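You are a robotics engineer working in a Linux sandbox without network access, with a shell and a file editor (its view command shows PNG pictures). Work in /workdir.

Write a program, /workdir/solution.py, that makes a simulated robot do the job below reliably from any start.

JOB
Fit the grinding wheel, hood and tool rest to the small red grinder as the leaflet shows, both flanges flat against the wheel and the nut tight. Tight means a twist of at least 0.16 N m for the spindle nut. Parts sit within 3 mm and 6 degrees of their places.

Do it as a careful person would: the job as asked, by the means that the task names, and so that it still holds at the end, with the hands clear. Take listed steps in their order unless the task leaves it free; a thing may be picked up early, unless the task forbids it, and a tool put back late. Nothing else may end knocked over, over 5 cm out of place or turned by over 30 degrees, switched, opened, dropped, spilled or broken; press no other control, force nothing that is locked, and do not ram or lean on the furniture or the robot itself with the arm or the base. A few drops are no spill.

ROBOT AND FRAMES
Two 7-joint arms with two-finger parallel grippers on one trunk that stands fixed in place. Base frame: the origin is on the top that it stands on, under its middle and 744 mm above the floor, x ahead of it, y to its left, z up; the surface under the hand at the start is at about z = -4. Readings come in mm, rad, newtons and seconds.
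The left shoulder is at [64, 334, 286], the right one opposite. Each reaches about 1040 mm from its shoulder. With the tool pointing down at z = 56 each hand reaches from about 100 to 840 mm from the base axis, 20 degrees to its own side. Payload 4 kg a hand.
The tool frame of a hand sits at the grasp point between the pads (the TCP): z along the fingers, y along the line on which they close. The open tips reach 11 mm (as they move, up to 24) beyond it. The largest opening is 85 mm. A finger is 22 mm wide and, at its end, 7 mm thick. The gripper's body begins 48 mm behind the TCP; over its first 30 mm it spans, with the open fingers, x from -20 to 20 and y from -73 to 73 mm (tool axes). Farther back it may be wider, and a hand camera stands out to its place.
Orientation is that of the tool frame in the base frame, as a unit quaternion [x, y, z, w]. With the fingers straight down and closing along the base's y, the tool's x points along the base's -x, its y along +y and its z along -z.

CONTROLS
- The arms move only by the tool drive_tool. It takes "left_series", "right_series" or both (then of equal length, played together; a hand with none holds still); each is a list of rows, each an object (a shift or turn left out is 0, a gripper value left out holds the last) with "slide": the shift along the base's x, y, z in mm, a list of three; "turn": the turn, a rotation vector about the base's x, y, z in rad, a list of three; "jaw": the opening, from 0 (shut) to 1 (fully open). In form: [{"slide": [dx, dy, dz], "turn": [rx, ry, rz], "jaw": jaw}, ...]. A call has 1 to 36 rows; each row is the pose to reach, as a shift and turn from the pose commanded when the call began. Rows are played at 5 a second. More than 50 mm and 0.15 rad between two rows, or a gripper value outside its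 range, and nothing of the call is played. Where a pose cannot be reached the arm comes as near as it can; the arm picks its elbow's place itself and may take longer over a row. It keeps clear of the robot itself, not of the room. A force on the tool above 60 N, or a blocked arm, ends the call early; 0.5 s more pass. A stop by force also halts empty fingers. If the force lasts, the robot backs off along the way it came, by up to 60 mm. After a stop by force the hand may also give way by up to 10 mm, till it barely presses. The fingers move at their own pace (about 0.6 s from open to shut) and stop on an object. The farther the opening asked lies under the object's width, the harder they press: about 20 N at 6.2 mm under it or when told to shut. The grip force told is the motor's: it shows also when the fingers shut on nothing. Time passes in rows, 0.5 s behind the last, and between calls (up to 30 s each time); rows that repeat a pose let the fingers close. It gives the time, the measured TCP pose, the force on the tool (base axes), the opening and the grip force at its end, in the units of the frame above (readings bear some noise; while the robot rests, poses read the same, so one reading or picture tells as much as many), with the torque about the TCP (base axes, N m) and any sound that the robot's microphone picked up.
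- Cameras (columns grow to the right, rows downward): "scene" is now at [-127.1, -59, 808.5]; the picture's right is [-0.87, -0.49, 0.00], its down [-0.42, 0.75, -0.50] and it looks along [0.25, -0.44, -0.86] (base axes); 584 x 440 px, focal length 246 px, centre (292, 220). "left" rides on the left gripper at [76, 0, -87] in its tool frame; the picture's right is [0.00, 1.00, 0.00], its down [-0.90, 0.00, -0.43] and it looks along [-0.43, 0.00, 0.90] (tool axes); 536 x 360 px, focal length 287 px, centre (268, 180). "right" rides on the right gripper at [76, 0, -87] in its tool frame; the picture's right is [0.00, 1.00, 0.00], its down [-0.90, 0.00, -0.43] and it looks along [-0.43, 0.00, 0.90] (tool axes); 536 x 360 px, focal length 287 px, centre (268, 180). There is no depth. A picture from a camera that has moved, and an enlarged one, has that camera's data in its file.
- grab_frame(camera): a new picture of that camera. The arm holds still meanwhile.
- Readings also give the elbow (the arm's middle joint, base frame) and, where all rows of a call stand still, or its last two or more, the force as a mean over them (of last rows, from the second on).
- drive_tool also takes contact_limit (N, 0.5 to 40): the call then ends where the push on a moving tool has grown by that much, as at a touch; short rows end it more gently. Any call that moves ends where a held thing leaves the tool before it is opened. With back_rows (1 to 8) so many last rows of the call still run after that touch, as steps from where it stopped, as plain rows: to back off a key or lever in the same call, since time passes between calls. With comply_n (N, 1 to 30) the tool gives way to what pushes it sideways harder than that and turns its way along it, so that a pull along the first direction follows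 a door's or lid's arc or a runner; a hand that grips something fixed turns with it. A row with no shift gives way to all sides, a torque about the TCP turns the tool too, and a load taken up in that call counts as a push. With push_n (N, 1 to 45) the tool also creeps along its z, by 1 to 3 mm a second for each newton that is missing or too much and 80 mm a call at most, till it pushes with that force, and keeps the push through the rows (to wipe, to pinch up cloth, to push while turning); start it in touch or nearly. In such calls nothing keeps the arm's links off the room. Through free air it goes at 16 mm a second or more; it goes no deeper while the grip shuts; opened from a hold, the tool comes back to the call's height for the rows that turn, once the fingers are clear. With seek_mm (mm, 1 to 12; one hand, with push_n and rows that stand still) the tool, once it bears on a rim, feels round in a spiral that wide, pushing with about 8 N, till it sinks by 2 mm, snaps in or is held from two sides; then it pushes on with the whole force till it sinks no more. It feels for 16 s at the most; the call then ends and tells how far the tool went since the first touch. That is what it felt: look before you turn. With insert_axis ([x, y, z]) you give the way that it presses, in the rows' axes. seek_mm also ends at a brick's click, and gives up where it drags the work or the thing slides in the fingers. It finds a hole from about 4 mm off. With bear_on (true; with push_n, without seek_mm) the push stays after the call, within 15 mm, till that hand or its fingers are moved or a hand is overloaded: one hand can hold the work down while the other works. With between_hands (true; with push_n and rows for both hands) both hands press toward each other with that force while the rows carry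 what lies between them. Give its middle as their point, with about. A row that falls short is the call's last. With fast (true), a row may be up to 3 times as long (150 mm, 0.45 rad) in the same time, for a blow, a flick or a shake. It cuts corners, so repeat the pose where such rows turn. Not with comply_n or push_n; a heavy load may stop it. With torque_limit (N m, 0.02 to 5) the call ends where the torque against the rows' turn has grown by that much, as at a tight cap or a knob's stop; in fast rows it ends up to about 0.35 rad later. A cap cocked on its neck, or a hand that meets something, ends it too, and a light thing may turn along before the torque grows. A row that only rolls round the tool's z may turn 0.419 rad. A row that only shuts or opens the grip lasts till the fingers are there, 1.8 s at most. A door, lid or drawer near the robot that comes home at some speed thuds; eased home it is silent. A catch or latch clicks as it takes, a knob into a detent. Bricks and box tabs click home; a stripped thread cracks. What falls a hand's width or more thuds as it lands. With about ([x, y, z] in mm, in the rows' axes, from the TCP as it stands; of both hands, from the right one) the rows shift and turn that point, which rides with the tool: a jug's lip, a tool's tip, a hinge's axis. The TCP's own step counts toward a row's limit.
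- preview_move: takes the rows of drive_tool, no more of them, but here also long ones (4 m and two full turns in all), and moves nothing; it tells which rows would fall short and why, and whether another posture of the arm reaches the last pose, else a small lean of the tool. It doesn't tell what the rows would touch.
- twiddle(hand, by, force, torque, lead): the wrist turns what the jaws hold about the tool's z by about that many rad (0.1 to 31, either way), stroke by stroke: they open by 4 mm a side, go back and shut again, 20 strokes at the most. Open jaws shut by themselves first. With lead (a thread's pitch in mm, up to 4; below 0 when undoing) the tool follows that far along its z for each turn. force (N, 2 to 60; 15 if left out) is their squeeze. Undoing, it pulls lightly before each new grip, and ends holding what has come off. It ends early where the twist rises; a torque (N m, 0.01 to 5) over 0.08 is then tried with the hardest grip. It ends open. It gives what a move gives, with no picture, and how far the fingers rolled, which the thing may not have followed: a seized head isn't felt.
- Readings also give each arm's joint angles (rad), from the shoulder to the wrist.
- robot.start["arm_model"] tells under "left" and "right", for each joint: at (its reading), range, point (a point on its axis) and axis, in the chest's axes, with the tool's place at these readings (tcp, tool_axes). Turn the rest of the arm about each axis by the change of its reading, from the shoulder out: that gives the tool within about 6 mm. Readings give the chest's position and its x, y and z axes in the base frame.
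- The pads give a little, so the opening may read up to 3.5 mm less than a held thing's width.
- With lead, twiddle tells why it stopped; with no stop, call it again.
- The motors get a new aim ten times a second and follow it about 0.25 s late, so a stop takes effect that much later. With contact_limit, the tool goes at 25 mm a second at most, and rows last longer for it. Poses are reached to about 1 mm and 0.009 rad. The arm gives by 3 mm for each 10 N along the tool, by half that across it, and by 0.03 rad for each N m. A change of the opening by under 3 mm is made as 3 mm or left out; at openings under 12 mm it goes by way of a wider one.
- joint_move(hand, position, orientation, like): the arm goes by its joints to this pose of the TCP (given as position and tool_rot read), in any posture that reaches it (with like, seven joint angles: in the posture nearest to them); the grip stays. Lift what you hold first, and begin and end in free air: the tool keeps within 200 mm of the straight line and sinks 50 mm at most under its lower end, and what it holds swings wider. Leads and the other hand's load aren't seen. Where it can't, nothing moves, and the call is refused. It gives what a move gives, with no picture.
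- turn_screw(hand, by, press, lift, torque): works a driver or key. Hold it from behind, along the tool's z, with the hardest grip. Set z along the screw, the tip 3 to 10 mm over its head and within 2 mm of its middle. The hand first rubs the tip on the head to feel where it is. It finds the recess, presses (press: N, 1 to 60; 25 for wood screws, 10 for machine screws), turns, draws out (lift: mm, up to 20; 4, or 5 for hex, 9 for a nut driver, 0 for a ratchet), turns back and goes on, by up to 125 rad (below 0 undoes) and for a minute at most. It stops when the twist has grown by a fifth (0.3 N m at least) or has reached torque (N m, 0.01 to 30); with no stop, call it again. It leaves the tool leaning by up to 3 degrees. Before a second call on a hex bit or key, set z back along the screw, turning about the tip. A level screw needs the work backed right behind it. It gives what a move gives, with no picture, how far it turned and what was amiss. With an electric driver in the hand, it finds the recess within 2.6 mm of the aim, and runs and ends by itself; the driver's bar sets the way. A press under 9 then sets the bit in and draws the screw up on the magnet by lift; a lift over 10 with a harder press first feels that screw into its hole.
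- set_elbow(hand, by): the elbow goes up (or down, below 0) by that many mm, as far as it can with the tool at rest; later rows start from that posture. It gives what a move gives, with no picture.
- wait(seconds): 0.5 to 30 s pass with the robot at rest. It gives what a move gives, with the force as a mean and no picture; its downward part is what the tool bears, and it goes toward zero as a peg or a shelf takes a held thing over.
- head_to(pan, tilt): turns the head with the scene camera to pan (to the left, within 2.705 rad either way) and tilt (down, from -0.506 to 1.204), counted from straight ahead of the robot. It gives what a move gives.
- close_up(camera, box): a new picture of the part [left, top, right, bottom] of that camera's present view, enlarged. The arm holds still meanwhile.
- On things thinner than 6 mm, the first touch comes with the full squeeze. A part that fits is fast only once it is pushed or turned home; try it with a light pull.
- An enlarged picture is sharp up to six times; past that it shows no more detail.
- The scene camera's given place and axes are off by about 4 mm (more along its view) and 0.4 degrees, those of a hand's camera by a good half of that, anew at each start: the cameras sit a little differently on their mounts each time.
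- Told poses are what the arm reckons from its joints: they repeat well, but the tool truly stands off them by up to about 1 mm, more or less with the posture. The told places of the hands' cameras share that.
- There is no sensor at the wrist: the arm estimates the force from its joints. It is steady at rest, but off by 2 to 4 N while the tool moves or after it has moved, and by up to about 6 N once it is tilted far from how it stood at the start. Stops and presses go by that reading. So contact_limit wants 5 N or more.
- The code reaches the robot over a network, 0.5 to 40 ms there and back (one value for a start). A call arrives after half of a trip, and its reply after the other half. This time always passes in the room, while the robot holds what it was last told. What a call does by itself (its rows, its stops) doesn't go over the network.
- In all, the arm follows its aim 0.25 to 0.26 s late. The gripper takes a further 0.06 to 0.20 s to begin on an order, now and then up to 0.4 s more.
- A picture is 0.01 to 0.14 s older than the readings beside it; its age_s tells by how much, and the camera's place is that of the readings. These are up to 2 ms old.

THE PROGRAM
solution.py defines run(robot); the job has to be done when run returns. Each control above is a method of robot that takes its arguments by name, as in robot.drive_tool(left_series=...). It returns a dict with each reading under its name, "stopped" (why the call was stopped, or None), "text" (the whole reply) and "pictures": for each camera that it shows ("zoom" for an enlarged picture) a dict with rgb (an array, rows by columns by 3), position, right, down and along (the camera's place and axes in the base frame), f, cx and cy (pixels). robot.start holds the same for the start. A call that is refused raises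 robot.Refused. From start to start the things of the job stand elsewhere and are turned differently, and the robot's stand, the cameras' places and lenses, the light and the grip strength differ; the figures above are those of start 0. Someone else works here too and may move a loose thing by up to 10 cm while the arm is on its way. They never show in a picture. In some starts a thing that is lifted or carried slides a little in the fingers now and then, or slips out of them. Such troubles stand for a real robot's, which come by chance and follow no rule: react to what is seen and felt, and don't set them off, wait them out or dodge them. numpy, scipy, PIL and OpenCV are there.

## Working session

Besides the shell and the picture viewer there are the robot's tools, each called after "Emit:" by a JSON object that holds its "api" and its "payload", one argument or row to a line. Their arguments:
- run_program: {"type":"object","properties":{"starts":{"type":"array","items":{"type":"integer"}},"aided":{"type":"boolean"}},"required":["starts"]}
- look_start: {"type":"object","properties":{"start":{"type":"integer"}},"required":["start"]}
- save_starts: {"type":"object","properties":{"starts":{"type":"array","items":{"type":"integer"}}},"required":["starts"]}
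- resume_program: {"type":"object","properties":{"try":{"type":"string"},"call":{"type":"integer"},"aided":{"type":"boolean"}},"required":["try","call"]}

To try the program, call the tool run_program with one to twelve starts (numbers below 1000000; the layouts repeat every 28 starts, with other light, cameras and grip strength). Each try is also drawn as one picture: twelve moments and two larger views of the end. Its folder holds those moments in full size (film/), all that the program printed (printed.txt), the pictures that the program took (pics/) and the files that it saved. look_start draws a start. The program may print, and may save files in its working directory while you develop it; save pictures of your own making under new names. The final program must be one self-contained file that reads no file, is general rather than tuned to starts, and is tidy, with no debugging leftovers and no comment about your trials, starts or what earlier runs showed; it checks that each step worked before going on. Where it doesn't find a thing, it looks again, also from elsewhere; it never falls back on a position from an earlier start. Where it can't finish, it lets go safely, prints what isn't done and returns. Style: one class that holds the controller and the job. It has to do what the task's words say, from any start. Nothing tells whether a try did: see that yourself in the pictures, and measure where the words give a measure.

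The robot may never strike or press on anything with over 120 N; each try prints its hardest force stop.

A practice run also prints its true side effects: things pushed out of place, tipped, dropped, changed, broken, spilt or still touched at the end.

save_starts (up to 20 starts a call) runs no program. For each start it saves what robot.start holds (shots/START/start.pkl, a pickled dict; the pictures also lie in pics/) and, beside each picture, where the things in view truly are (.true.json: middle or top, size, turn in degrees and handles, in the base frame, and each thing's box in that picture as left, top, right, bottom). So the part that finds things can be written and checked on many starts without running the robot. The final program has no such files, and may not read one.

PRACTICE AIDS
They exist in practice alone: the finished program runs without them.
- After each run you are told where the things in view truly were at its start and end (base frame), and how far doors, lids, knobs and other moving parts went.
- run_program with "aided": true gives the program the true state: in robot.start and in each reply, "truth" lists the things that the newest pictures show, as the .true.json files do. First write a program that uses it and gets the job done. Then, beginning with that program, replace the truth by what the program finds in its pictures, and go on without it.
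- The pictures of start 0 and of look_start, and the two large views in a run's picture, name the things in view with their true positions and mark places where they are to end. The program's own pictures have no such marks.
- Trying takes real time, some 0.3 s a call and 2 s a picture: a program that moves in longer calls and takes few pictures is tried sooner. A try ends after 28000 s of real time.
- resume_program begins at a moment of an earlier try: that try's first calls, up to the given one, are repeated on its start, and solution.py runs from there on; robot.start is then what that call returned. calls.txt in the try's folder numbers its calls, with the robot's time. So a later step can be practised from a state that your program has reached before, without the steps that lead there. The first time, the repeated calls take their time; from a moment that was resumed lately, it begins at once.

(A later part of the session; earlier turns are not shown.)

```bash
cd /workdir && ls && wc -l src/*.py hook.py && cat src/a_geom.py src/b_shape.py src/c_kit.py
```

```text
__pycache__
base.py
dev.py
ev.py
ex1.py
ex2.py
fitfing.py
fitgr.py
fithd.py
fitrk.py
hook.py
lay.py
lg.sh
mk.sh
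mont.py
old
ov.py
pics
rc.py
rs.py
runs
shots
show.py
solution.py
src
start0
t.py
t2.py
tab.py
tmp
tw.py
   77 src/a_geom.py
  107 src/b_shape.py
  104 src/c_kit.py
  219 src/d_vision.py
  106 src/e_arm.py
   42 src/f_grasp.py
  579 src/g_job.py
   93 hook.py
 1327 total
"""Fits the grinding wheel, the hood and the tool rest to the small grinder.

Things are found by laying edge models of them over the hand cameras' pictures.
Lengths are in mm and angles in rad. A pose is a 4 x 4 matrix; that of a part of
the kit also carries the kit's size, which is measured on the grinder.
"""
import collections
import functools
import itertools

import cv2
import numpy as np
from scipy.spatial.transform import Rotation

X, Y, Z = np.eye(3)
HANDS = ("right", "left")


# ---------------------------------------------------------------- poses

def unit(v):
    return v / np.maximum(np.linalg.norm(v, axis=-1, keepdims=True), 1e-12)


def wrap(angle):
    return (angle + np.pi) % (2 * np.pi) - np.pi


def pose_of(place=(0, 0, 0), axes=np.eye(3)):
    pose = np.eye(4)
    pose[:3, :3], pose[:3, 3] = axes, place
    return pose


def shift(x=0.0, y=0.0, z=0.0):
    return pose_of((x, y, z))


def turn(vector):
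    return pose_of(axes=cv2.Rodrigues(np.array(vector, float))[0])


def sized(size):
    return pose_of(axes=size * np.eye(3))


def rigid(pose):
    """The pose without its size."""
    return pose_of(pose[:3, 3], unit(pose[:3, :3].T).T)


def carry(pose, points):
    return np.asarray(points, float) @ pose[:3, :3].T + pose[:3, 3]


def inverse(pose):
    return np.linalg.inv(pose)


def heading(pose):
    return np.arctan2(pose[1, 0], pose[0, 0])


def difference(start, goal):
    """The shift and the rotation vector, in base axes, that lead from one pose to another."""
    spin = rigid(goal)[:3, :3] @ rigid(start)[:3, :3].T
    return goal[:3, 3] - start[:3, 3], Rotation.from_matrix(spin).as_rotvec()


def nudged(pose, slide, spin=(0, 0, 0)):
    """The pose shifted, and turned about its own origin, in base axes."""
    return pose_of(pose[:3, 3] + slide, turn(spin)[:3, :3] @ pose[:3, :3])


DOWN, ABOUT_FACE = turn(np.pi * X), turn(np.pi * Z)


# ---------------------------------------------------------------- edge models
# A model is made of pieces: "edge" rows are points with their tangents, "flank" rows lie on
# a surface round the x axis, "paint" rows are points whose colour differs from the bench's by
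# one of the tints, and a "solid" is a convex body that hides things and stands in the way.

TINTS = {"red": (3.3, -3.3, 0), "green": (-3.3, 3.3, 0), "grey": (-4, 0, 4), "yellow": (0, 4, -4),
         "pale": (0.8, 0.8, 0.8)}
COATS = [*TINTS, "printed"]


def line(start, end, step):
    start, end = np.array(start, float), np.array(end, float)
    count = max(1, int(np.linalg.norm(end - start) / step + 0.43))
    points = start + np.outer((np.arange(count) + 0.5) / count, end - start)
    return [("edge", np.hstack([points, np.tile(unit(end - start), (count, 1))]))]


def loop(corners, step):
    return [piece for a, b in zip(corners, corners[1:] + corners[:1]) for piece in line(a, b, step)]


def oblong(x, y, z, half_x, half_y, step):
    return loop([(x + i * half_x, y + j * half_y, z) for i, j in ((1, 1), (-1, 1), (-1, -1), (1, -1))], step)


def paint(coat, *coordinates):
    return [("paint", np.array(list(itertools.product(*coordinates, [COATS.index(coat)])), float))]


def ring(x, radius, step, span=(0, 2 * np.pi)):
    count = max(8, int(radius * (span[1] - span[0]) / step))
    angle = span[0] + (np.arange(count) + 0.5) / count * (span[1] - span[0])
    cos, sin, zero = np.cos(angle), np.sin(angle), np.zeros(count)
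    return [("edge", np.stack([zero + x, radius * cos, radius * sin, zero, -sin, cos], 1))]


def block(low, high):
    return [("solid", np.column_stack([np.vstack([-np.eye(3), np.eye(3)]), np.r_[np.negative(low), high]]))]


def box(low, high, step):
    pieces = block(low, high)
    for corner in itertools.product((0, 1), repeat=3):
        for axis in np.flatnonzero(np.array(corner) == 0):
            start = np.where(corner, high, low).astype(float)
            pieces += line(start, start + np.eye(3)[axis] * (high[axis] - low[axis]), step)
    return pieces


def drum(x0, r0, x1, r1):
    angle = np.arange(24) * np.pi / 12
    slope = (r1 - r0) / (x1 - x0)
    sides = np.stack([np.full(24, -slope), np.cos(angle), np.sin(angle),
                      np.full(24, r0 - slope * x0 - 0.009 * max(r0, r1))], 1) / np.hypot(1, slope)
    return [("solid", np.vstack([sides, [-1, 0, 0, -x0], [1, 0, 0, x1]]))]


def cone(x0, r0, x1, r1, step):
    count = max(1, int(np.hypot(x1 - x0, r1 - r0) / step + 0.43))
    rows = [(x0 + t * (x1 - x0), r0 + t * (r1 - r0), (r1 - r0) / (x1 - x0), side)
            for t in (np.arange(count) + 0.5) / count for side in (-1, 1)]
    return [("flank", np.array(rows))] + drum(x0, r0, x1, r1)


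def disc(x0, x1, radius, step):
    return cone(x0, radius, x1, radius, step) + ring(x0, radius, step) + ring(x1, radius, step)


def model_of(pieces):
    def rows(kind, width):
        return np.vstack([np.zeros((0, width))] + [data for name, data in pieces if name == kind])
    return {"edge": rows("edge", 6), "flank": rows("flank", 4), "paint": rows("paint", 4),
            "solid": [data for name, data in pieces if name == "solid"]}


def gaps(model, pose, points):
    """How far points in the base frame are, at least, from the model's solids."""
    local = carry(inverse(pose), points).astype(np.float32)
    apart = [(planes[:, :3].astype(np.float32) @ local.T - planes[:, 3:].astype(np.float32)).max(0)
             for planes in model["solid"]]
    return np.min(apart, 0) * np.linalg.norm(pose[:3, 0])


def hidden(model, points, eye):
    """Which points the model's solids hide from the eye, all in the model's frame."""
    covered = np.zeros(len(points), bool)
    for planes in model["solid"]:
        out = points @ planes[:, :3].T - planes[:, 3] + 0.05
        rate = (eye - points) @ planes[:, :3].T
        cross = -out / np.where(np.abs(rate) < 1e-9, 1e-9, rate)
        enter = np.where(rate <= -1e-9, cross, 0).max(1).clip(0)
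        covered |= enter < np.where(rate > -1e-9, cross, 1).min(1).clip(None, 1)
    return covered


def outline(model, eye):
    """Points and tangents of the edges that the eye sees, in the model's frame."""
    x, radius, slope, side = model["flank"].T
    cos = (radius + slope * (eye[0] - x)) / max(np.hypot(eye[1], eye[2]), 1e-6)
    angle = np.arctan2(eye[2], eye[1]) + side * np.arccos(cos.clip(-1, 1))
    flank = np.stack([x, radius * np.cos(angle), radius * np.sin(angle),
                      np.ones_like(x), slope * np.cos(angle), slope * np.sin(angle)], 1)
    rows = np.vstack([model["edge"], flank[np.abs(cos) < 0.98]])
    rows = rows[~hidden(model, rows[:, :3], eye)]
    return rows[:, :3], rows[:, 3:]


# ---------------------------------------------------------------- the kit, at its nominal size
# The grinder's frame has its origin in the spindle's shoulder, x out along the spindle and z up.
# Every part's frame lies parallel to it once the part is fitted.

SPINDLE_HEIGHT, THREAD_START, SPINDLE_END, PITCH = 99.0, 64.5, 67.3, 1.75
SOCKET_X, SOCKET_Y, SOCKET_TOP, PEG_DEPTH, PLATE_TOP, BOARD = 32.0, 82.5, -31.5, 23.0, -93.0, 9.0


def grinder_model():
    pieces = cone(0, 6.35, 48, 6.35, 2) + ring(48, 6.35, 1.5) + drum(48, 6.35, THREAD_START, 6.35)
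    pieces += cone(THREAD_START, 5, SPINDLE_END, 5, 1) + ring(SPINDLE_END, 5, 1) + disc(-12, 0, 9.5, 2)
    pieces += cone(-26, 22.1, -12, 19.05, 2) + ring(-12, 19.05, 3) + ring(-26, 22.1, 3)
    pieces += cone(-39.5, 46, -26, 22.1, 5) + drum(-48, 50.2, -39.5, 46)
    pieces += cone(-190, 50.2, -48, 50.2, 6) + drum(-208, 35, -190, 50.2)
    pieces += block((-170, -39, PLATE_TOP), (-60, 39, -30)) + block((-28, -8, 22), (-12, 8, 40))
    for y in (-SOCKET_Y, SOCKET_Y):
        pieces += box((SOCKET_X - 11, y - 11, PLATE_TOP), (SOCKET_X + 11, y + 11, SOCKET_TOP), 3)
        pieces += oblong(SOCKET_X, y, SOCKET_TOP, 7.7, 7.7, 2)
    pieces += oblong(-75.75, 0, PLATE_TOP, 135.25, 94.8, 6)
    pieces += block((-211, -94.8, -SPINDLE_HEIGHT), (59.5, 94.8, PLATE_TOP))
    pieces += paint("red", (-180, -140, -100, -55), (-30, 30), [0]) + paint("red", [-20], [0], [0])
    return model_of(pieces + paint("grey", (10, 50), (-55, 0, 55), [PLATE_TOP]))


def bored(pieces, faces, bore):
    return model_of(pieces + ring(faces[0], bore, 1.2) + ring(faces[1], bore, 1.2))


def flange_model(hub_side):
    pieces = disc(-2.5, 2.5, 24, 2) + disc(*sorted((2.5 * hub_side, 7.5 * hub_side)), 12.1, 1.5)
    return bored(pieces + paint("yellow", [0], (-12, 12), (-12, 12)), (-2.5 * hub_side, 7.5 * hub_side), 7.3)


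def hood_model():
    span = (0.012, 2.176)
    pieces = ring(-16, 74, 3, span) + ring(16, 74, 3, span) + ring(-16, 56.8, 3, span)
    for angle in span:
        out = np.array([0, np.cos(angle), np.sin(angle)])
        pieces += line(74 * out - 16 * X, 74 * out + 16 * X, 2) + line(74 * out - 16 * X, 57 * out - 16 * X, 3)
    cuts = np.linspace(*span, 17)
    for start, end in zip(cuts, cuts[1:]):
        out = np.array([0, np.cos((start + end) / 2), np.sin((start + end) / 2)])
        pieces += paint("red", [0], [73 * out[1]], [73 * out[2]])
        for inner, x in ((71, 16), (57.1, -14)):
            pieces.append(("solid", np.array([
                [*out, 73.75], [*-out, -inner], [-1, 0, 0, 16], [1, 0, 0, x],
                [0, np.sin(start), -np.cos(start), 0.04], [0, -np.sin(end), np.cos(end), 0.04]])))
    return model_of(pieces + box((-6, SOCKET_Y - 6, -54.5), (6, SOCKET_Y + 6, 13), 3))


def leaflet_model():
    pieces = loop([(-210, -96, 2), (210, -96, 2), (210, 51, 265), (-210, 51, 265)], 12)
    for rise in np.linspace(0.1, 0.8, 5):
        pieces += paint("printed", np.linspace(-170, 170, 5), [147 * rise - 96], [265 * rise])
        pieces += paint("pale", (-203, 203), [147 * rise - 96], [265 * rise])
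    wedge = np.vstack([block((-210, -96, 0), (210, 96, 265))[0][1], [0, -0.873, 0.488, 84.7]])
    return model_of(pieces + [("solid", wedge)])


GRINDER = grinder_model()
COLLAR = bored(disc(-6.75, 6.75, 11.5, 1.2) + paint("grey", [0], (-6, 6), (-6, 6)), (-6.75, 6.75), 7.3)
BUSH = bored(disc(-7, 7, 9.8, 1.2) + ring(-7.8, 9, 1.2) + ring(7.8, 9, 1.2) + drum(-7.8, 9, 7.8, 9)
             + paint("green", [0], (-5, 5), (-5, 5)), (-7.8, 7.8), 7.3)
NUT = bored(cone(-5.5, 16.8, 5.5, 16.8, 1.5) + ring(-6.5, 15.8, 1.5) + ring(6.5, 15.8, 1.5)
            + drum(-6.5, 15.8, 6.5, 15.8) + paint("grey", [0], (-8, 8), (-8, 8)), (-6.5, 6.5), 6.25)
WHEEL = bored(cone(-8, 62.3, 8, 62.3, 1.2) + ring(-8, 62.3, 4) + ring(8, 62.3, 4)
              + paint("pale", [0], (-37, 37), (-37, 37)), (-8, 8), 10.5)
REST = model_of(box((-24, -16, -10), (24, 16, 0), 2) + box((-24, -16, 0), (24, -13.2, 4.8), 2)
                + box((-6, -5.5, -53), (6, 6.5, -10), 2) + paint("grey", (-17, 0, 17), (-9, 9), [-5]))
HOLDER = model_of(box((-75, -40, 0), (75, 40, BOARD), 4) + box((-61, -11, BOARD), (-39, 11, 34), 3)
                  + box((39, -11, BOARD), (61, 11, 34), 3))
LEAFLET = leaflet_model()

# A part: its model, where it sits on the grinder, how wide it is between the fingers, and for those
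# that go on the spindle their radius, their faces and their pocket (middle, half length, half width, top).
Part = collections.namedtuple("Part", "model seat width radius faces pocket", defaults=[None] * 3)
PARTS = {
    "collar": Part(COLLAR, (6.75, 0, 0), 23, 11.5, (-6.75, 6.75), (-124.3, 11.3, 14, 13.8)),
    "inner flange": Part(flange_model(-1), (21, 0, 0), 48, 24, (-7.5, 2.5), (-79.9, 7, 24, 19)),
    "bush": Part(BUSH, (31.3, 0, 0), 19.6, 9.8, (-7.8, 7.8), (-35, 12.1, 12.6, 13.1)),
    "wheel": Part(WHEEL, (31.5, 0, 0), 16, 62.5, (-8, 8), (115.5, 12.5, 53, 32)),
    "outer flange": Part(flange_model(1), (42, 0, 0), 48, 24, (-2.5, 7.5), (15.2, 7, 24, 19)),
    "nut": Part(NUT, (56, 0, 0), 34, 17, (-6.5, 6.5), (60.5, 11.1, 18.1, 15.7)),
    "hood": Part(hood_model(), (SOCKET_X, 0, 0), 32),
    "tool rest": Part(REST, (SOCKET_X, -SOCKET_Y - 0.5, -1.5), 48),
}
STACK = [name for name, part in PARTS.items() if part.pocket]


def rack_model():
    pieces = box((-150, -55, 0), (150, 55, BOARD), 8)
    pieces += paint("yellow", np.linspace(-135, 135, 6), (-42, 42), [BOARD])
    for x, half_x, half_y, top in (PARTS[name].pocket for name in STACK):
        pieces += oblong(x, 0, top, half_x, half_y, 6) + block((x - half_x, -half_y, 0), (x + half_x, half_y, top))
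    return model_of(pieces)


def in_rack(name):
    return shift(PARTS[name].pocket[0], 0, BOARD + PARTS[name].radius)


RACK = rack_model()
```

```bash
cd /workdir && cat src/d_vision.py src/e_arm.py src/f_grasp.py
```

```text
# ---------------------------------------------------------------- pictures

def view_of(picture, mount=np.eye(4), screens=()):
    """A picture with its camera's pose. Screens are (model, pose) pairs that hide things in it."""
    axes = np.column_stack([picture["right"], picture["down"], picture["along"]])
    camera = pose_of(picture["position"], Rotation.from_matrix(axes).as_matrix())
    rgb = np.asarray(picture["rgb"], np.float32)
    return {"camera": camera @ mount, "f": picture["f"], "centre": np.array([picture["cx"], picture["cy"]]),
            "rgb": rgb, "tone": np.log(cv2.GaussianBlur(rgb, (0, 0), 0.6) + 0.5 * rgb.mean() + 1),
            "screens": list(screens)}


def to_pixels(view, local):
    return view["centre"] + view["f"] * local[..., :2] / np.maximum(local[..., 2:], 1.0)


def project(view, points):
    return to_pixels(view, carry(inverse(view["camera"]), points))


def on_level(view, pixels, z):
    """Where the rays through pixels meet the level plane at z."""
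    flat = (np.asarray(pixels, float) - view["centre"]) / view["f"]
    rays = np.concatenate([flat, np.ones_like(flat[..., :1])], -1) @ view["camera"][:3, :3].T
    eye = view["camera"][:3, 3]
    return eye + rays * (z - eye[2]) / np.minimum(rays[..., 2:], -1e-3)


def in_sight(view, points, skip=None):
    pixels = project(view, points)
    seen = ((pixels > 2) & (pixels < np.array(view["rgb"].shape[1::-1]) - 2)).all(-1)
    for model, pose in view["screens"]:
        if model is not skip:
            back = inverse(pose)
            seen[seen] = ~hidden(model, carry(back, points[seen]), carry(back, view["camera"][:3, 3]))
    return seen


def seen_edges(view, model, pose):
    points, tangents = outline(model, carry(inverse(pose), view["camera"][:3, 3]))
    seen = in_sight(view, carry(pose, points), skip=model)
    return points[seen], tangents[seen]


def sample(image, pixels):
    """Bilinear samples at a two-dimensional array of pixel places."""
    grid = np.asarray(pixels, np.float32) - 0.5
    return cv2.remap(image, grid[..., 0], grid[..., 1], cv2.INTER_LINEAR, borderMode=cv2.BORDER_REPLICATE)


def probe(view, model, pose, reach):
    """The picture's edges that lie within reach of each seen edge point, across it."""
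    points, tangents = seen_edges(view, model, pose)
    if len(points) < 3:
        return None
    local = inverse(view["camera"]) @ pose
    pixels = to_pixels(view, carry(local, points))
    along = unit(to_pixels(view, carry(local, points + 0.1 * tangents)) - pixels)
    normals = np.stack([-along[:, 1], along[:, 0]], 1)
    zoom = view["f"] / np.median(carry(local, points)[:, 2])
    half = int(np.clip(reach * zoom, 2, 60)) + 3
    steps = np.arange(-half, half + 1.0)
    across = pixels[:, None] + steps[:, None] * normals[:, None]
    strips = [np.mean([sample(view["tone"], across + (k + j) * along[:, None]) for j in (-0.5, 0.5)], 0)
              for k in (-2, 0, 2)]
    slopes = np.array([strip[:, 2:] - strip[:, :-2] for strip in strips])
    mean = slopes.mean(0)
    strength = np.sqrt(np.maximum((mean ** 2).sum(-1) - 1.5 * slopes.var(0).sum(-1), 0))
    before, middle, after = strength[:, :-2], strength[:, 1:-1], strength[:, 2:]
    peak = (middle > before) & (middle >= after)
    offsets = steps[2:-2] + peak * 0.5 * (before - after) / np.minimum(before - 2 * middle + after, -1e-9)
    halo = cv2.dilate(middle.astype(np.float32), np.ones((1, 7), np.uint8))
    weights = peak * middle ** 2 / (middle ** 2 + 0.07 ** 2) * (middle > 0.3 * halo)
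    return {"points": points, "pixels": pixels, "normals": normals,
            "offsets": offsets, "weights": weights, "zoom": zoom}


def fit(scene, spread, blurs):
    """Adjusts parameters till the edges of scene(parameters), a list of (view, model, pose), lie on
    the pictures' edges. The parameters start at 0 and are expected within about their spread; blurs
    are the distances over which edges attract, stage by stage. Returns the parameters and, for each
    entry of the scene, the numbers of edge points that are confirmed and that are in sight."""
    spread = np.asarray(spread, float)
    values = np.zeros(len(spread))

    def misses(trial):
        return [((project(view, carry(pose, found["points"])) - found["pixels"]) * found["normals"]).sum(1)
                for (view, _, pose), found in zip(scene(trial), probes) if found]

    for blur in blurs:
        probes = [probe(view, model, pose, 3 * blur) for view, model, pose in scene(values)]
        live = [found for found in probes if found]
        if not live:
            break
        rates = [np.stack(columns, 1) / 1e-3
                 for columns in zip(*(misses(values + 1e-3 * step) for step in np.diag(spread)))]
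        change = np.zeros(len(spread))
        for _ in range(8):
            matrix, pull = np.eye(len(spread)), -values / spread
            for found, rate in zip(live, rates):
                sigma = max(0.7, blur * found["zoom"])
                odds = found["weights"] * np.exp(-0.5 * ((found["offsets"] - (rate @ change)[:, None]) / sigma) ** 2)
                total = odds.sum(1) + 1e-9
                weight = total / (total + 0.15) / sigma ** 2
                matrix += rate.T @ (rate * weight[:, None])
                pull += rate.T @ (weight * (odds * found["offsets"]).sum(1) / total)
            change = np.linalg.solve(matrix, pull)
        values = values + change * spread
    return values, np.array([support(*entry) for entry in scene(values)])


def support(view, model, pose):
    """The numbers of edge points that the picture confirms, and that are in sight."""
    found = probe(view, model, pose, 0.5)
    if not found:
        return 0.0, 0
    near = np.abs(found["offsets"]) < max(1.0, 0.25 * found["zoom"])
    return (found["weights"] * near).max(1).sum(), len(near)


def share(counts):
    confirmed, in_view = np.reshape(counts, (-1, 2)).sum(0)
    return confirmed / (in_view + 5)


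def best_of(results):
    return max(results, key=lambda result: result[0])


def refine(views, members, pose, spread, blurs, axes=np.eye(3)):
    """Fits the pose of a thing whose members are (model, pose) pairs. The spread is that of its shift and
    its turn along the axes, and of its size. Returns the share of its edges that is confirmed, and the pose."""
    def placed(values):
        return nudged(pose, axes @ values[:3], axes @ values[3:6]) @ sized(1 + values[6])

    values, counts = fit(lambda trial: [(view, model, placed(trial) @ local)
                                        for view in views for model, local in members],
                         np.maximum(spread, 1e-7), blurs)
    return share(counts), placed(values)


def cue_maps(view, slack, bench):
    """Maps of where edges of eight directions lie within slack pixels, followed by one for each tint."""
    tone = view["tone"]
    across, down = cv2.Sobel(tone, -1, 1, 0) / 4, cv2.Sobel(tone, -1, 0, 1) / 4
    spot = cv2.getStructuringElement(cv2.MORPH_ELLIPSE, (2 * int(slack) + 1,) * 2)
    maps = []
    for cos, sin in ((np.cos(angle), np.sin(angle)) for angle in np.arange(8) * np.pi / 8):
        slope = (np.linalg.norm(across * cos + down * sin, axis=2)
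                 - 1.5 * np.linalg.norm(down * cos - across * sin, axis=2)).clip(0)
        near = cv2.GaussianBlur(cv2.dilate(slope ** 2 / (slope ** 2 + 0.08 ** 2), spot), (0, 0), slack / 2)
        maps.append(near - 0.8 * cv2.blur(near, (int(12 * slack),) * 2))
    grid = np.stack(np.meshgrid(np.arange(4, tone.shape[1], 8), np.arange(4, tone.shape[0], 8)), -1)
    ground = on_level(view, grid, bench + 15)
    clear = in_sight(view, ground)
    close = clear & (np.linalg.norm((ground - view["camera"][:3, 3])[..., :2], axis=-1) < 600)
    ground_tone = np.median(tone[4::8, 4::8][close | ~close.any()], 0)
    maps += [cv2.GaussianBlur(((tone - ground_tone) @ tint).clip(0, 1), (0, 0), slack / 2) - 0.3
             for tint in TINTS.values()]
    corners = cv2.cornerMinEigenVal(tone.mean(2), int(5 * slack))
    maps.append((corners / 0.002).clip(0, 1) - 0.3)
    maps = np.array(maps, np.float32) * cv2.resize(clear.astype(np.float32), tone.shape[1::-1])
    maps[:, [0, -1]] = 0
    return maps


def cues(view, members, pose, count=70):
    """Points of a thing in the base frame, each with the number of the map that should show it."""
    edges, paints = [], []
    for model, local in members:
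        placed = pose @ local
        points, tangents = outline(model, carry(inverse(placed), view["camera"][:3, 3]))
        along = project(view, carry(placed, points + 0.1 * tangents)) - project(view, carry(placed, points))
        direction = np.round(np.arctan2(along[:, 0], -along[:, 1]) * 8 / np.pi) % 8
        edges.append(np.column_stack([carry(placed, points), direction]))
        paints.append(np.column_stack([carry(placed, model["paint"][:, :3]), model["paint"][:, 3] + 8]))
    edges = np.vstack(edges)
    return edges[np.linspace(0, len(edges) - 1, count).astype(int)], np.vstack(paints)


def search(view, members, stances, bench, slack, centre, radius, keep=5):
    """The likeliest poses of a thing that stands within radius of centre in one of the stances, which
    are its poses at x = y = 0. Slack is the search's grain in mm."""
    eye, height = view["camera"][:3, 3], view["rgb"].shape[0]
    zoom = view["f"] / np.linalg.norm(eye - (*centre[:2], bench))
    slack = max(slack, 1.5 / zoom)
    maps = cue_maps(view, slack * zoom, bench)
    maps = maps.reshape(-1, maps.shape[2])
    back = inverse(view["camera"])
    tiles = int(np.ceil(4 * radius / (eye[2] - bench)))
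    strips = np.array_split(np.arange(-radius, radius + 1, 1.2 * slack), tiles)
    found = []
    for xs, ys in itertools.product(strips, repeat=2):
        places = np.stack(np.meshgrid(xs + centre[0], ys + centre[1], [0.0]), -1).reshape(-1, 3)
        places = places[np.linalg.norm(places[:, :2] - centre[:2], axis=1) <= radius]
        places = places[in_sight(dict(view, screens=()), places + bench * Z)][:32000]
        if not len(places):
            continue
        middle = places.mean(0)
        offsets = ((places - middle) @ back[:3, :3].T).astype(np.float32)
        for stance in stances:
            edges, paints = cues(view, members, shift(*middle) @ stance)
            rows = np.vstack([edges, paints])
            weights = np.r_[np.full(len(edges), 1 / len(edges)), np.full(len(paints), 0.5 / len(paints))]
            x, y, z = offsets.T[:, :, None] + carry(back, rows[:, :3]).T[:, None].astype(np.float32)
            scale = np.float32(view["f"]) / np.maximum(z, 1)
            across = x * scale + np.float32(view["centre"][0] - 0.5)
            down = (y * scale + np.float32(view["centre"][1] - 0.5)).clip(0, height - 1)
            scores = cv2.remap(maps, across, down + (height * rows[:, 3]).astype(np.float32),
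                               cv2.INTER_NEAREST) @ weights.astype(np.float32)
            found.append((scores.max(), shift(*places[scores.argmax()]) @ stance))
    best = []
    for score, pose in sorted(found, key=lambda entry: -entry[0]):
        if len(best) < keep and all(np.linalg.norm(pose[:3, 3] - other[:3, 3]) > 4 * slack
                                    or np.linalg.norm(pose[:3, :3] - other[:3, :3]) > 0.6 for _, other in best):
            best.append((score, pose))
    return best


# ---------------------------------------------------------------- the robot

UPPER_ARM, FOREARM, HAND, FULL_OPENING = 420.8, 314.3, 309.6, 85.0
JOINT_SIGNS = {"right": np.array([1, 1, -1, 1, -1, 1, -1]), "left": np.array([-1, 1, 1, 1, 1, 1, 1])}
SWIVELS = np.linspace(-1.0, 1.0, 11)
TRUNK = model_of(block((-80, -48, 0), (50, 48, 170)) + block((-200, -25, 170), (25, 25, 700))
                 + block((-260, -110, 700), (-40, 110, 900)))
COLUMN = model_of(drum(0, 50, 700, 50) + drum(0, 75, 8, 75))
BENCH = model_of(block((-3000, -3000, -100), (3000, 3000, 0)))


def tip_reach(width):
    """How far the finger tips stand beyond the TCP at this opening."""
    return np.sqrt(57.5 ** 2 - (width / 2 - 5.7) ** 2) - 33.4


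@functools.lru_cache(None)
def fingers(width):
    """The gripper as its own camera sees it, in the tool's frame."""
    tip, half, pieces = tip_reach(width), width / 2, []
    for side in (-1, 1):
        inner, seam, outer, root = side * half, side * (half + 1.6), side * (half + 6.65), tip - 37.5
        for y in (inner, seam, outer):
            pieces += line((11, y, root + 1), (11, y, tip - 3), 2)
        pieces += line((-11, inner, root + 12), (-11, inner, tip - 3), 2)
        pieces += line((-8, inner, tip), (8, inner, tip), 2) + line((-10, inner, root), (10, inner, root), 2)
        for z in (root, tip - 3.45):
            pieces += line((11, seam, z), (11, outer, z), 1)
        for x, near, far, low, high in ((11, 0, 6.65, root, tip), (9, 6.65, 14, root, tip - 17),
                                        (19.5, 3, 45, -80, root - 1)):
            y = sorted((side * (half + near), side * (half + far)))
            pieces += block((-x, y[0], low), (x, y[1], high))
    return model_of(pieces)


def hand_balls(width):
    """Balls that wrap the hand, in the tool's frame: place, radius and the room wanted round each."""
    tip, half = tip_reach(width), width / 2
    rows = [(0, 0, z, 46, 35) for z in range(-120, -320, -48)]
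    for side in (-1, 1):
        rows += [(x * wide, side * (half + y), tip - z, 1, 2)
                 for x in (-1, 0, 1) for y in (1, 6) for wide, z in ((10, 1), (10, 8), (10, 20), (10, 36))]
        rows += [(x, side * (half + 9), tip - 50, 5, 3) for x in (-14.5, 14.5)]
        rows += [(0, side * (half + 9), tip - 28, 7, 5), (0, side * (half + 15), tip - 50, 14, 6)]
        rows += [(x, side * y, -50, 2, 6) for x in (-18, 18) for y in (8, 35, 62)]
        rows += [(0, side * y, -75, 22, 12) for y in (16, 51)] + [(70, side * 25, -105, 28, 25)]
    return np.array(rows, float)


def roll_bend_roll(axes):
    return np.stack([np.arctan2(axes[..., 1, 2], axes[..., 0, 2]), np.arccos(axes[..., 2, 2].clip(-1, 1)),
                     np.arctan2(axes[..., 2, 1], -axes[..., 2, 0])], -1)


def solve_arm(shoulder, tools):
    """Joint angles by tool pose and swivel of the elbow, and the wrist's distance by tool pose."""
    wrists = tools[:, :3, 3] - HAND * tools[:, :3, 2] - shoulder
    distance = np.linalg.norm(wrists, axis=1)
    span = distance.clip(110, UPPER_ARM + FOREARM - 0.01)[:, None, None]
    out = unit(wrists)[:, None]
    side = unit(np.cross(Z, out))
    along = (UPPER_ARM ** 2 - FOREARM ** 2 + span ** 2) / (2 * span)
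    bow = np.cos(SWIVELS)[:, None] * np.cross(out, side) + np.sin(SWIVELS)[:, None] * side
    elbows = along * out + np.sqrt(UPPER_ARM ** 2 - along ** 2) * bow
    upper, fore = unit(elbows), unit(wrists[:, None] - elbows)
    hinge = unit(np.cross(upper, fore))
    wrist_axes = np.stack([np.cross(hinge, fore), hinge, fore], -2) @ (tools[:, None, :3, :3] * [-1, -1, 1])
    return np.concatenate([roll_bend_roll(np.stack([np.cross(hinge, upper), hinge, upper], -1)),
                           np.arccos((upper * fore).sum(-1, keepdims=True).clip(-1, 1)),
                           roll_bend_roll(wrist_axes)], -1), distance


def squeeze(room, wanted):
    """A cost that is 0 with the room wanted, 1 with none, and soars beyond."""
    lack = 1 - room / wanted
    return lack.clip(0, 1) ** 2 + (lack > 1) * (8 + 2 * lack)


def strain(shoulder, courses):
    """How hard each course, a series of tool poses, is on the joints; and the posture to begin it in."""
    joints, distance = solve_arm(shoulder, courses.reshape(-1, 4, 4))
    joints = joints.reshape(*courses.shape[:2], len(SWIVELS), 7)
    distance = distance.reshape(*courses.shape[:2], 1)
    rolls = np.abs(np.unwrap(joints[..., 4::2], axis=1))
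    cost = (squeeze(distance - 249, 35) + squeeze(726 - distance, 50) + squeeze(2.0 - joints[..., 5], 0.2)
            + squeeze(joints[..., 5] - 0.15, 0.3) + squeeze(2.98 - rolls, 0.3).sum(-1)).max(1) + SWIVELS ** 2
    return cost.min(1), joints[np.arange(len(cost)), 0, cost.argmin(1)]


def polar(shoulder, tool, last_joint):
    """A tool pose as the wrist's bearing, distance and height, and the tool's tilt and spin seen from
    there. The spin is counted the way the last joint is wound."""
    wrist = tool[:3, 3] - HAND * tool[:3, 2] - shoulder
    bearing = np.arctan2(wrist[1], wrist[0])
    upright = turn(-bearing * Z) @ tool @ DOWN
    tilt = unit(np.cross(Z, upright[:3, 2])) * np.arccos(upright[2, 2].clip(-1, 1))
    spin = wrap(heading(turn(-tilt) @ upright) + last_joint) - last_joint
    return np.array([bearing, np.hypot(*wrist[:2]), wrist[2], *tilt[:2], spin])


def from_polar(shoulder, values):
    bearing, distance, height, tilt_x, tilt_y, spin = values
    return (shift(*shoulder) @ turn(bearing * Z) @ shift(distance, 0, height) @ turn((tilt_x, tilt_y, 0))
            @ turn(spin * Z) @ DOWN @ shift(z=HAND))


# ---------------------------------------------------------------- ways to hold the parts

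Grasp = collections.namedtuple("Grasp", "tool width cost")
Plan = collections.namedtuple("Plan", "cost hand grasp part roll")
ROLLS = (0, -0.15, 0.15, -0.3, 0.3, -0.5, 0.5, -0.75, 0.75)


def grasps(name, size):
    """Ways to hold a part, with the tool's pose given in the part's frame."""
    part = PARTS[name]

    def pinch(tips, cost, width=part.width):
        return Grasp(tips @ DOWN @ shift(z=-tip_reach(width * size)), width * size, cost)

    if name == "wheel":
        return [pinch(shift(z=30 * size) @ turn(side * np.pi / 2 * Z), 0) for side in (-1, 1)]
    if name == "hood":
        return [pinch(turn(-angle * X) @ shift(z=71 * size) @ turn((angle + lean) * X) @ shift(z=-15)
                      @ turn(side * np.pi / 2 * Z), 1.05 - angle + lean ** 2 + 0.8 * (side < 0))
                for angle in (1.05, 0.65, 0.25) for lean in ROLLS if abs(angle + lean) < 1.25 for side in (-1, 1)]
    if name == "tool rest":
        return [pinch(shift(z=-4) @ turn(quarter * np.pi / 2 * Z) @ turn(lean * Y) @ shift(z=-11),
                      cost + lean ** 2, 48 if quarter % 2 else 32)
                for quarter, cost in enumerate((0.5, 0.5, 0.5, 0)) for lean in ROLLS]
    depth = min((BOARD + part.radius - part.pocket[3]) * size - 2.4, 8)
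    return [pinch(shift(x=out) @ turn(lean * Y) @ shift(z=-over), (out / 11) ** 2 + 2 * lean ** 2 + 1 - over / depth)
            for out in (0, 3, 6, 9, 11) for lean in (0, -0.2, 0.2, -0.4, 0.4) for over in (depth, 0.7 * depth)]


def likenesses(name):
    """Turns that leave a part looking the same, as far as a hand may follow them."""
    if name not in STACK:
        return [np.eye(4)]
    flips = [np.eye(4)] if "flange" in name else [np.eye(4), ABOUT_FACE]
    return [flip @ turn(roll * X) for flip in flips for roll in ROLLS]


def approach(tool):
    """The poses by which the tool comes to a grip, along its fingers."""
    return [tool @ shift(z=-back) for back in (130, 45, 0)]
```

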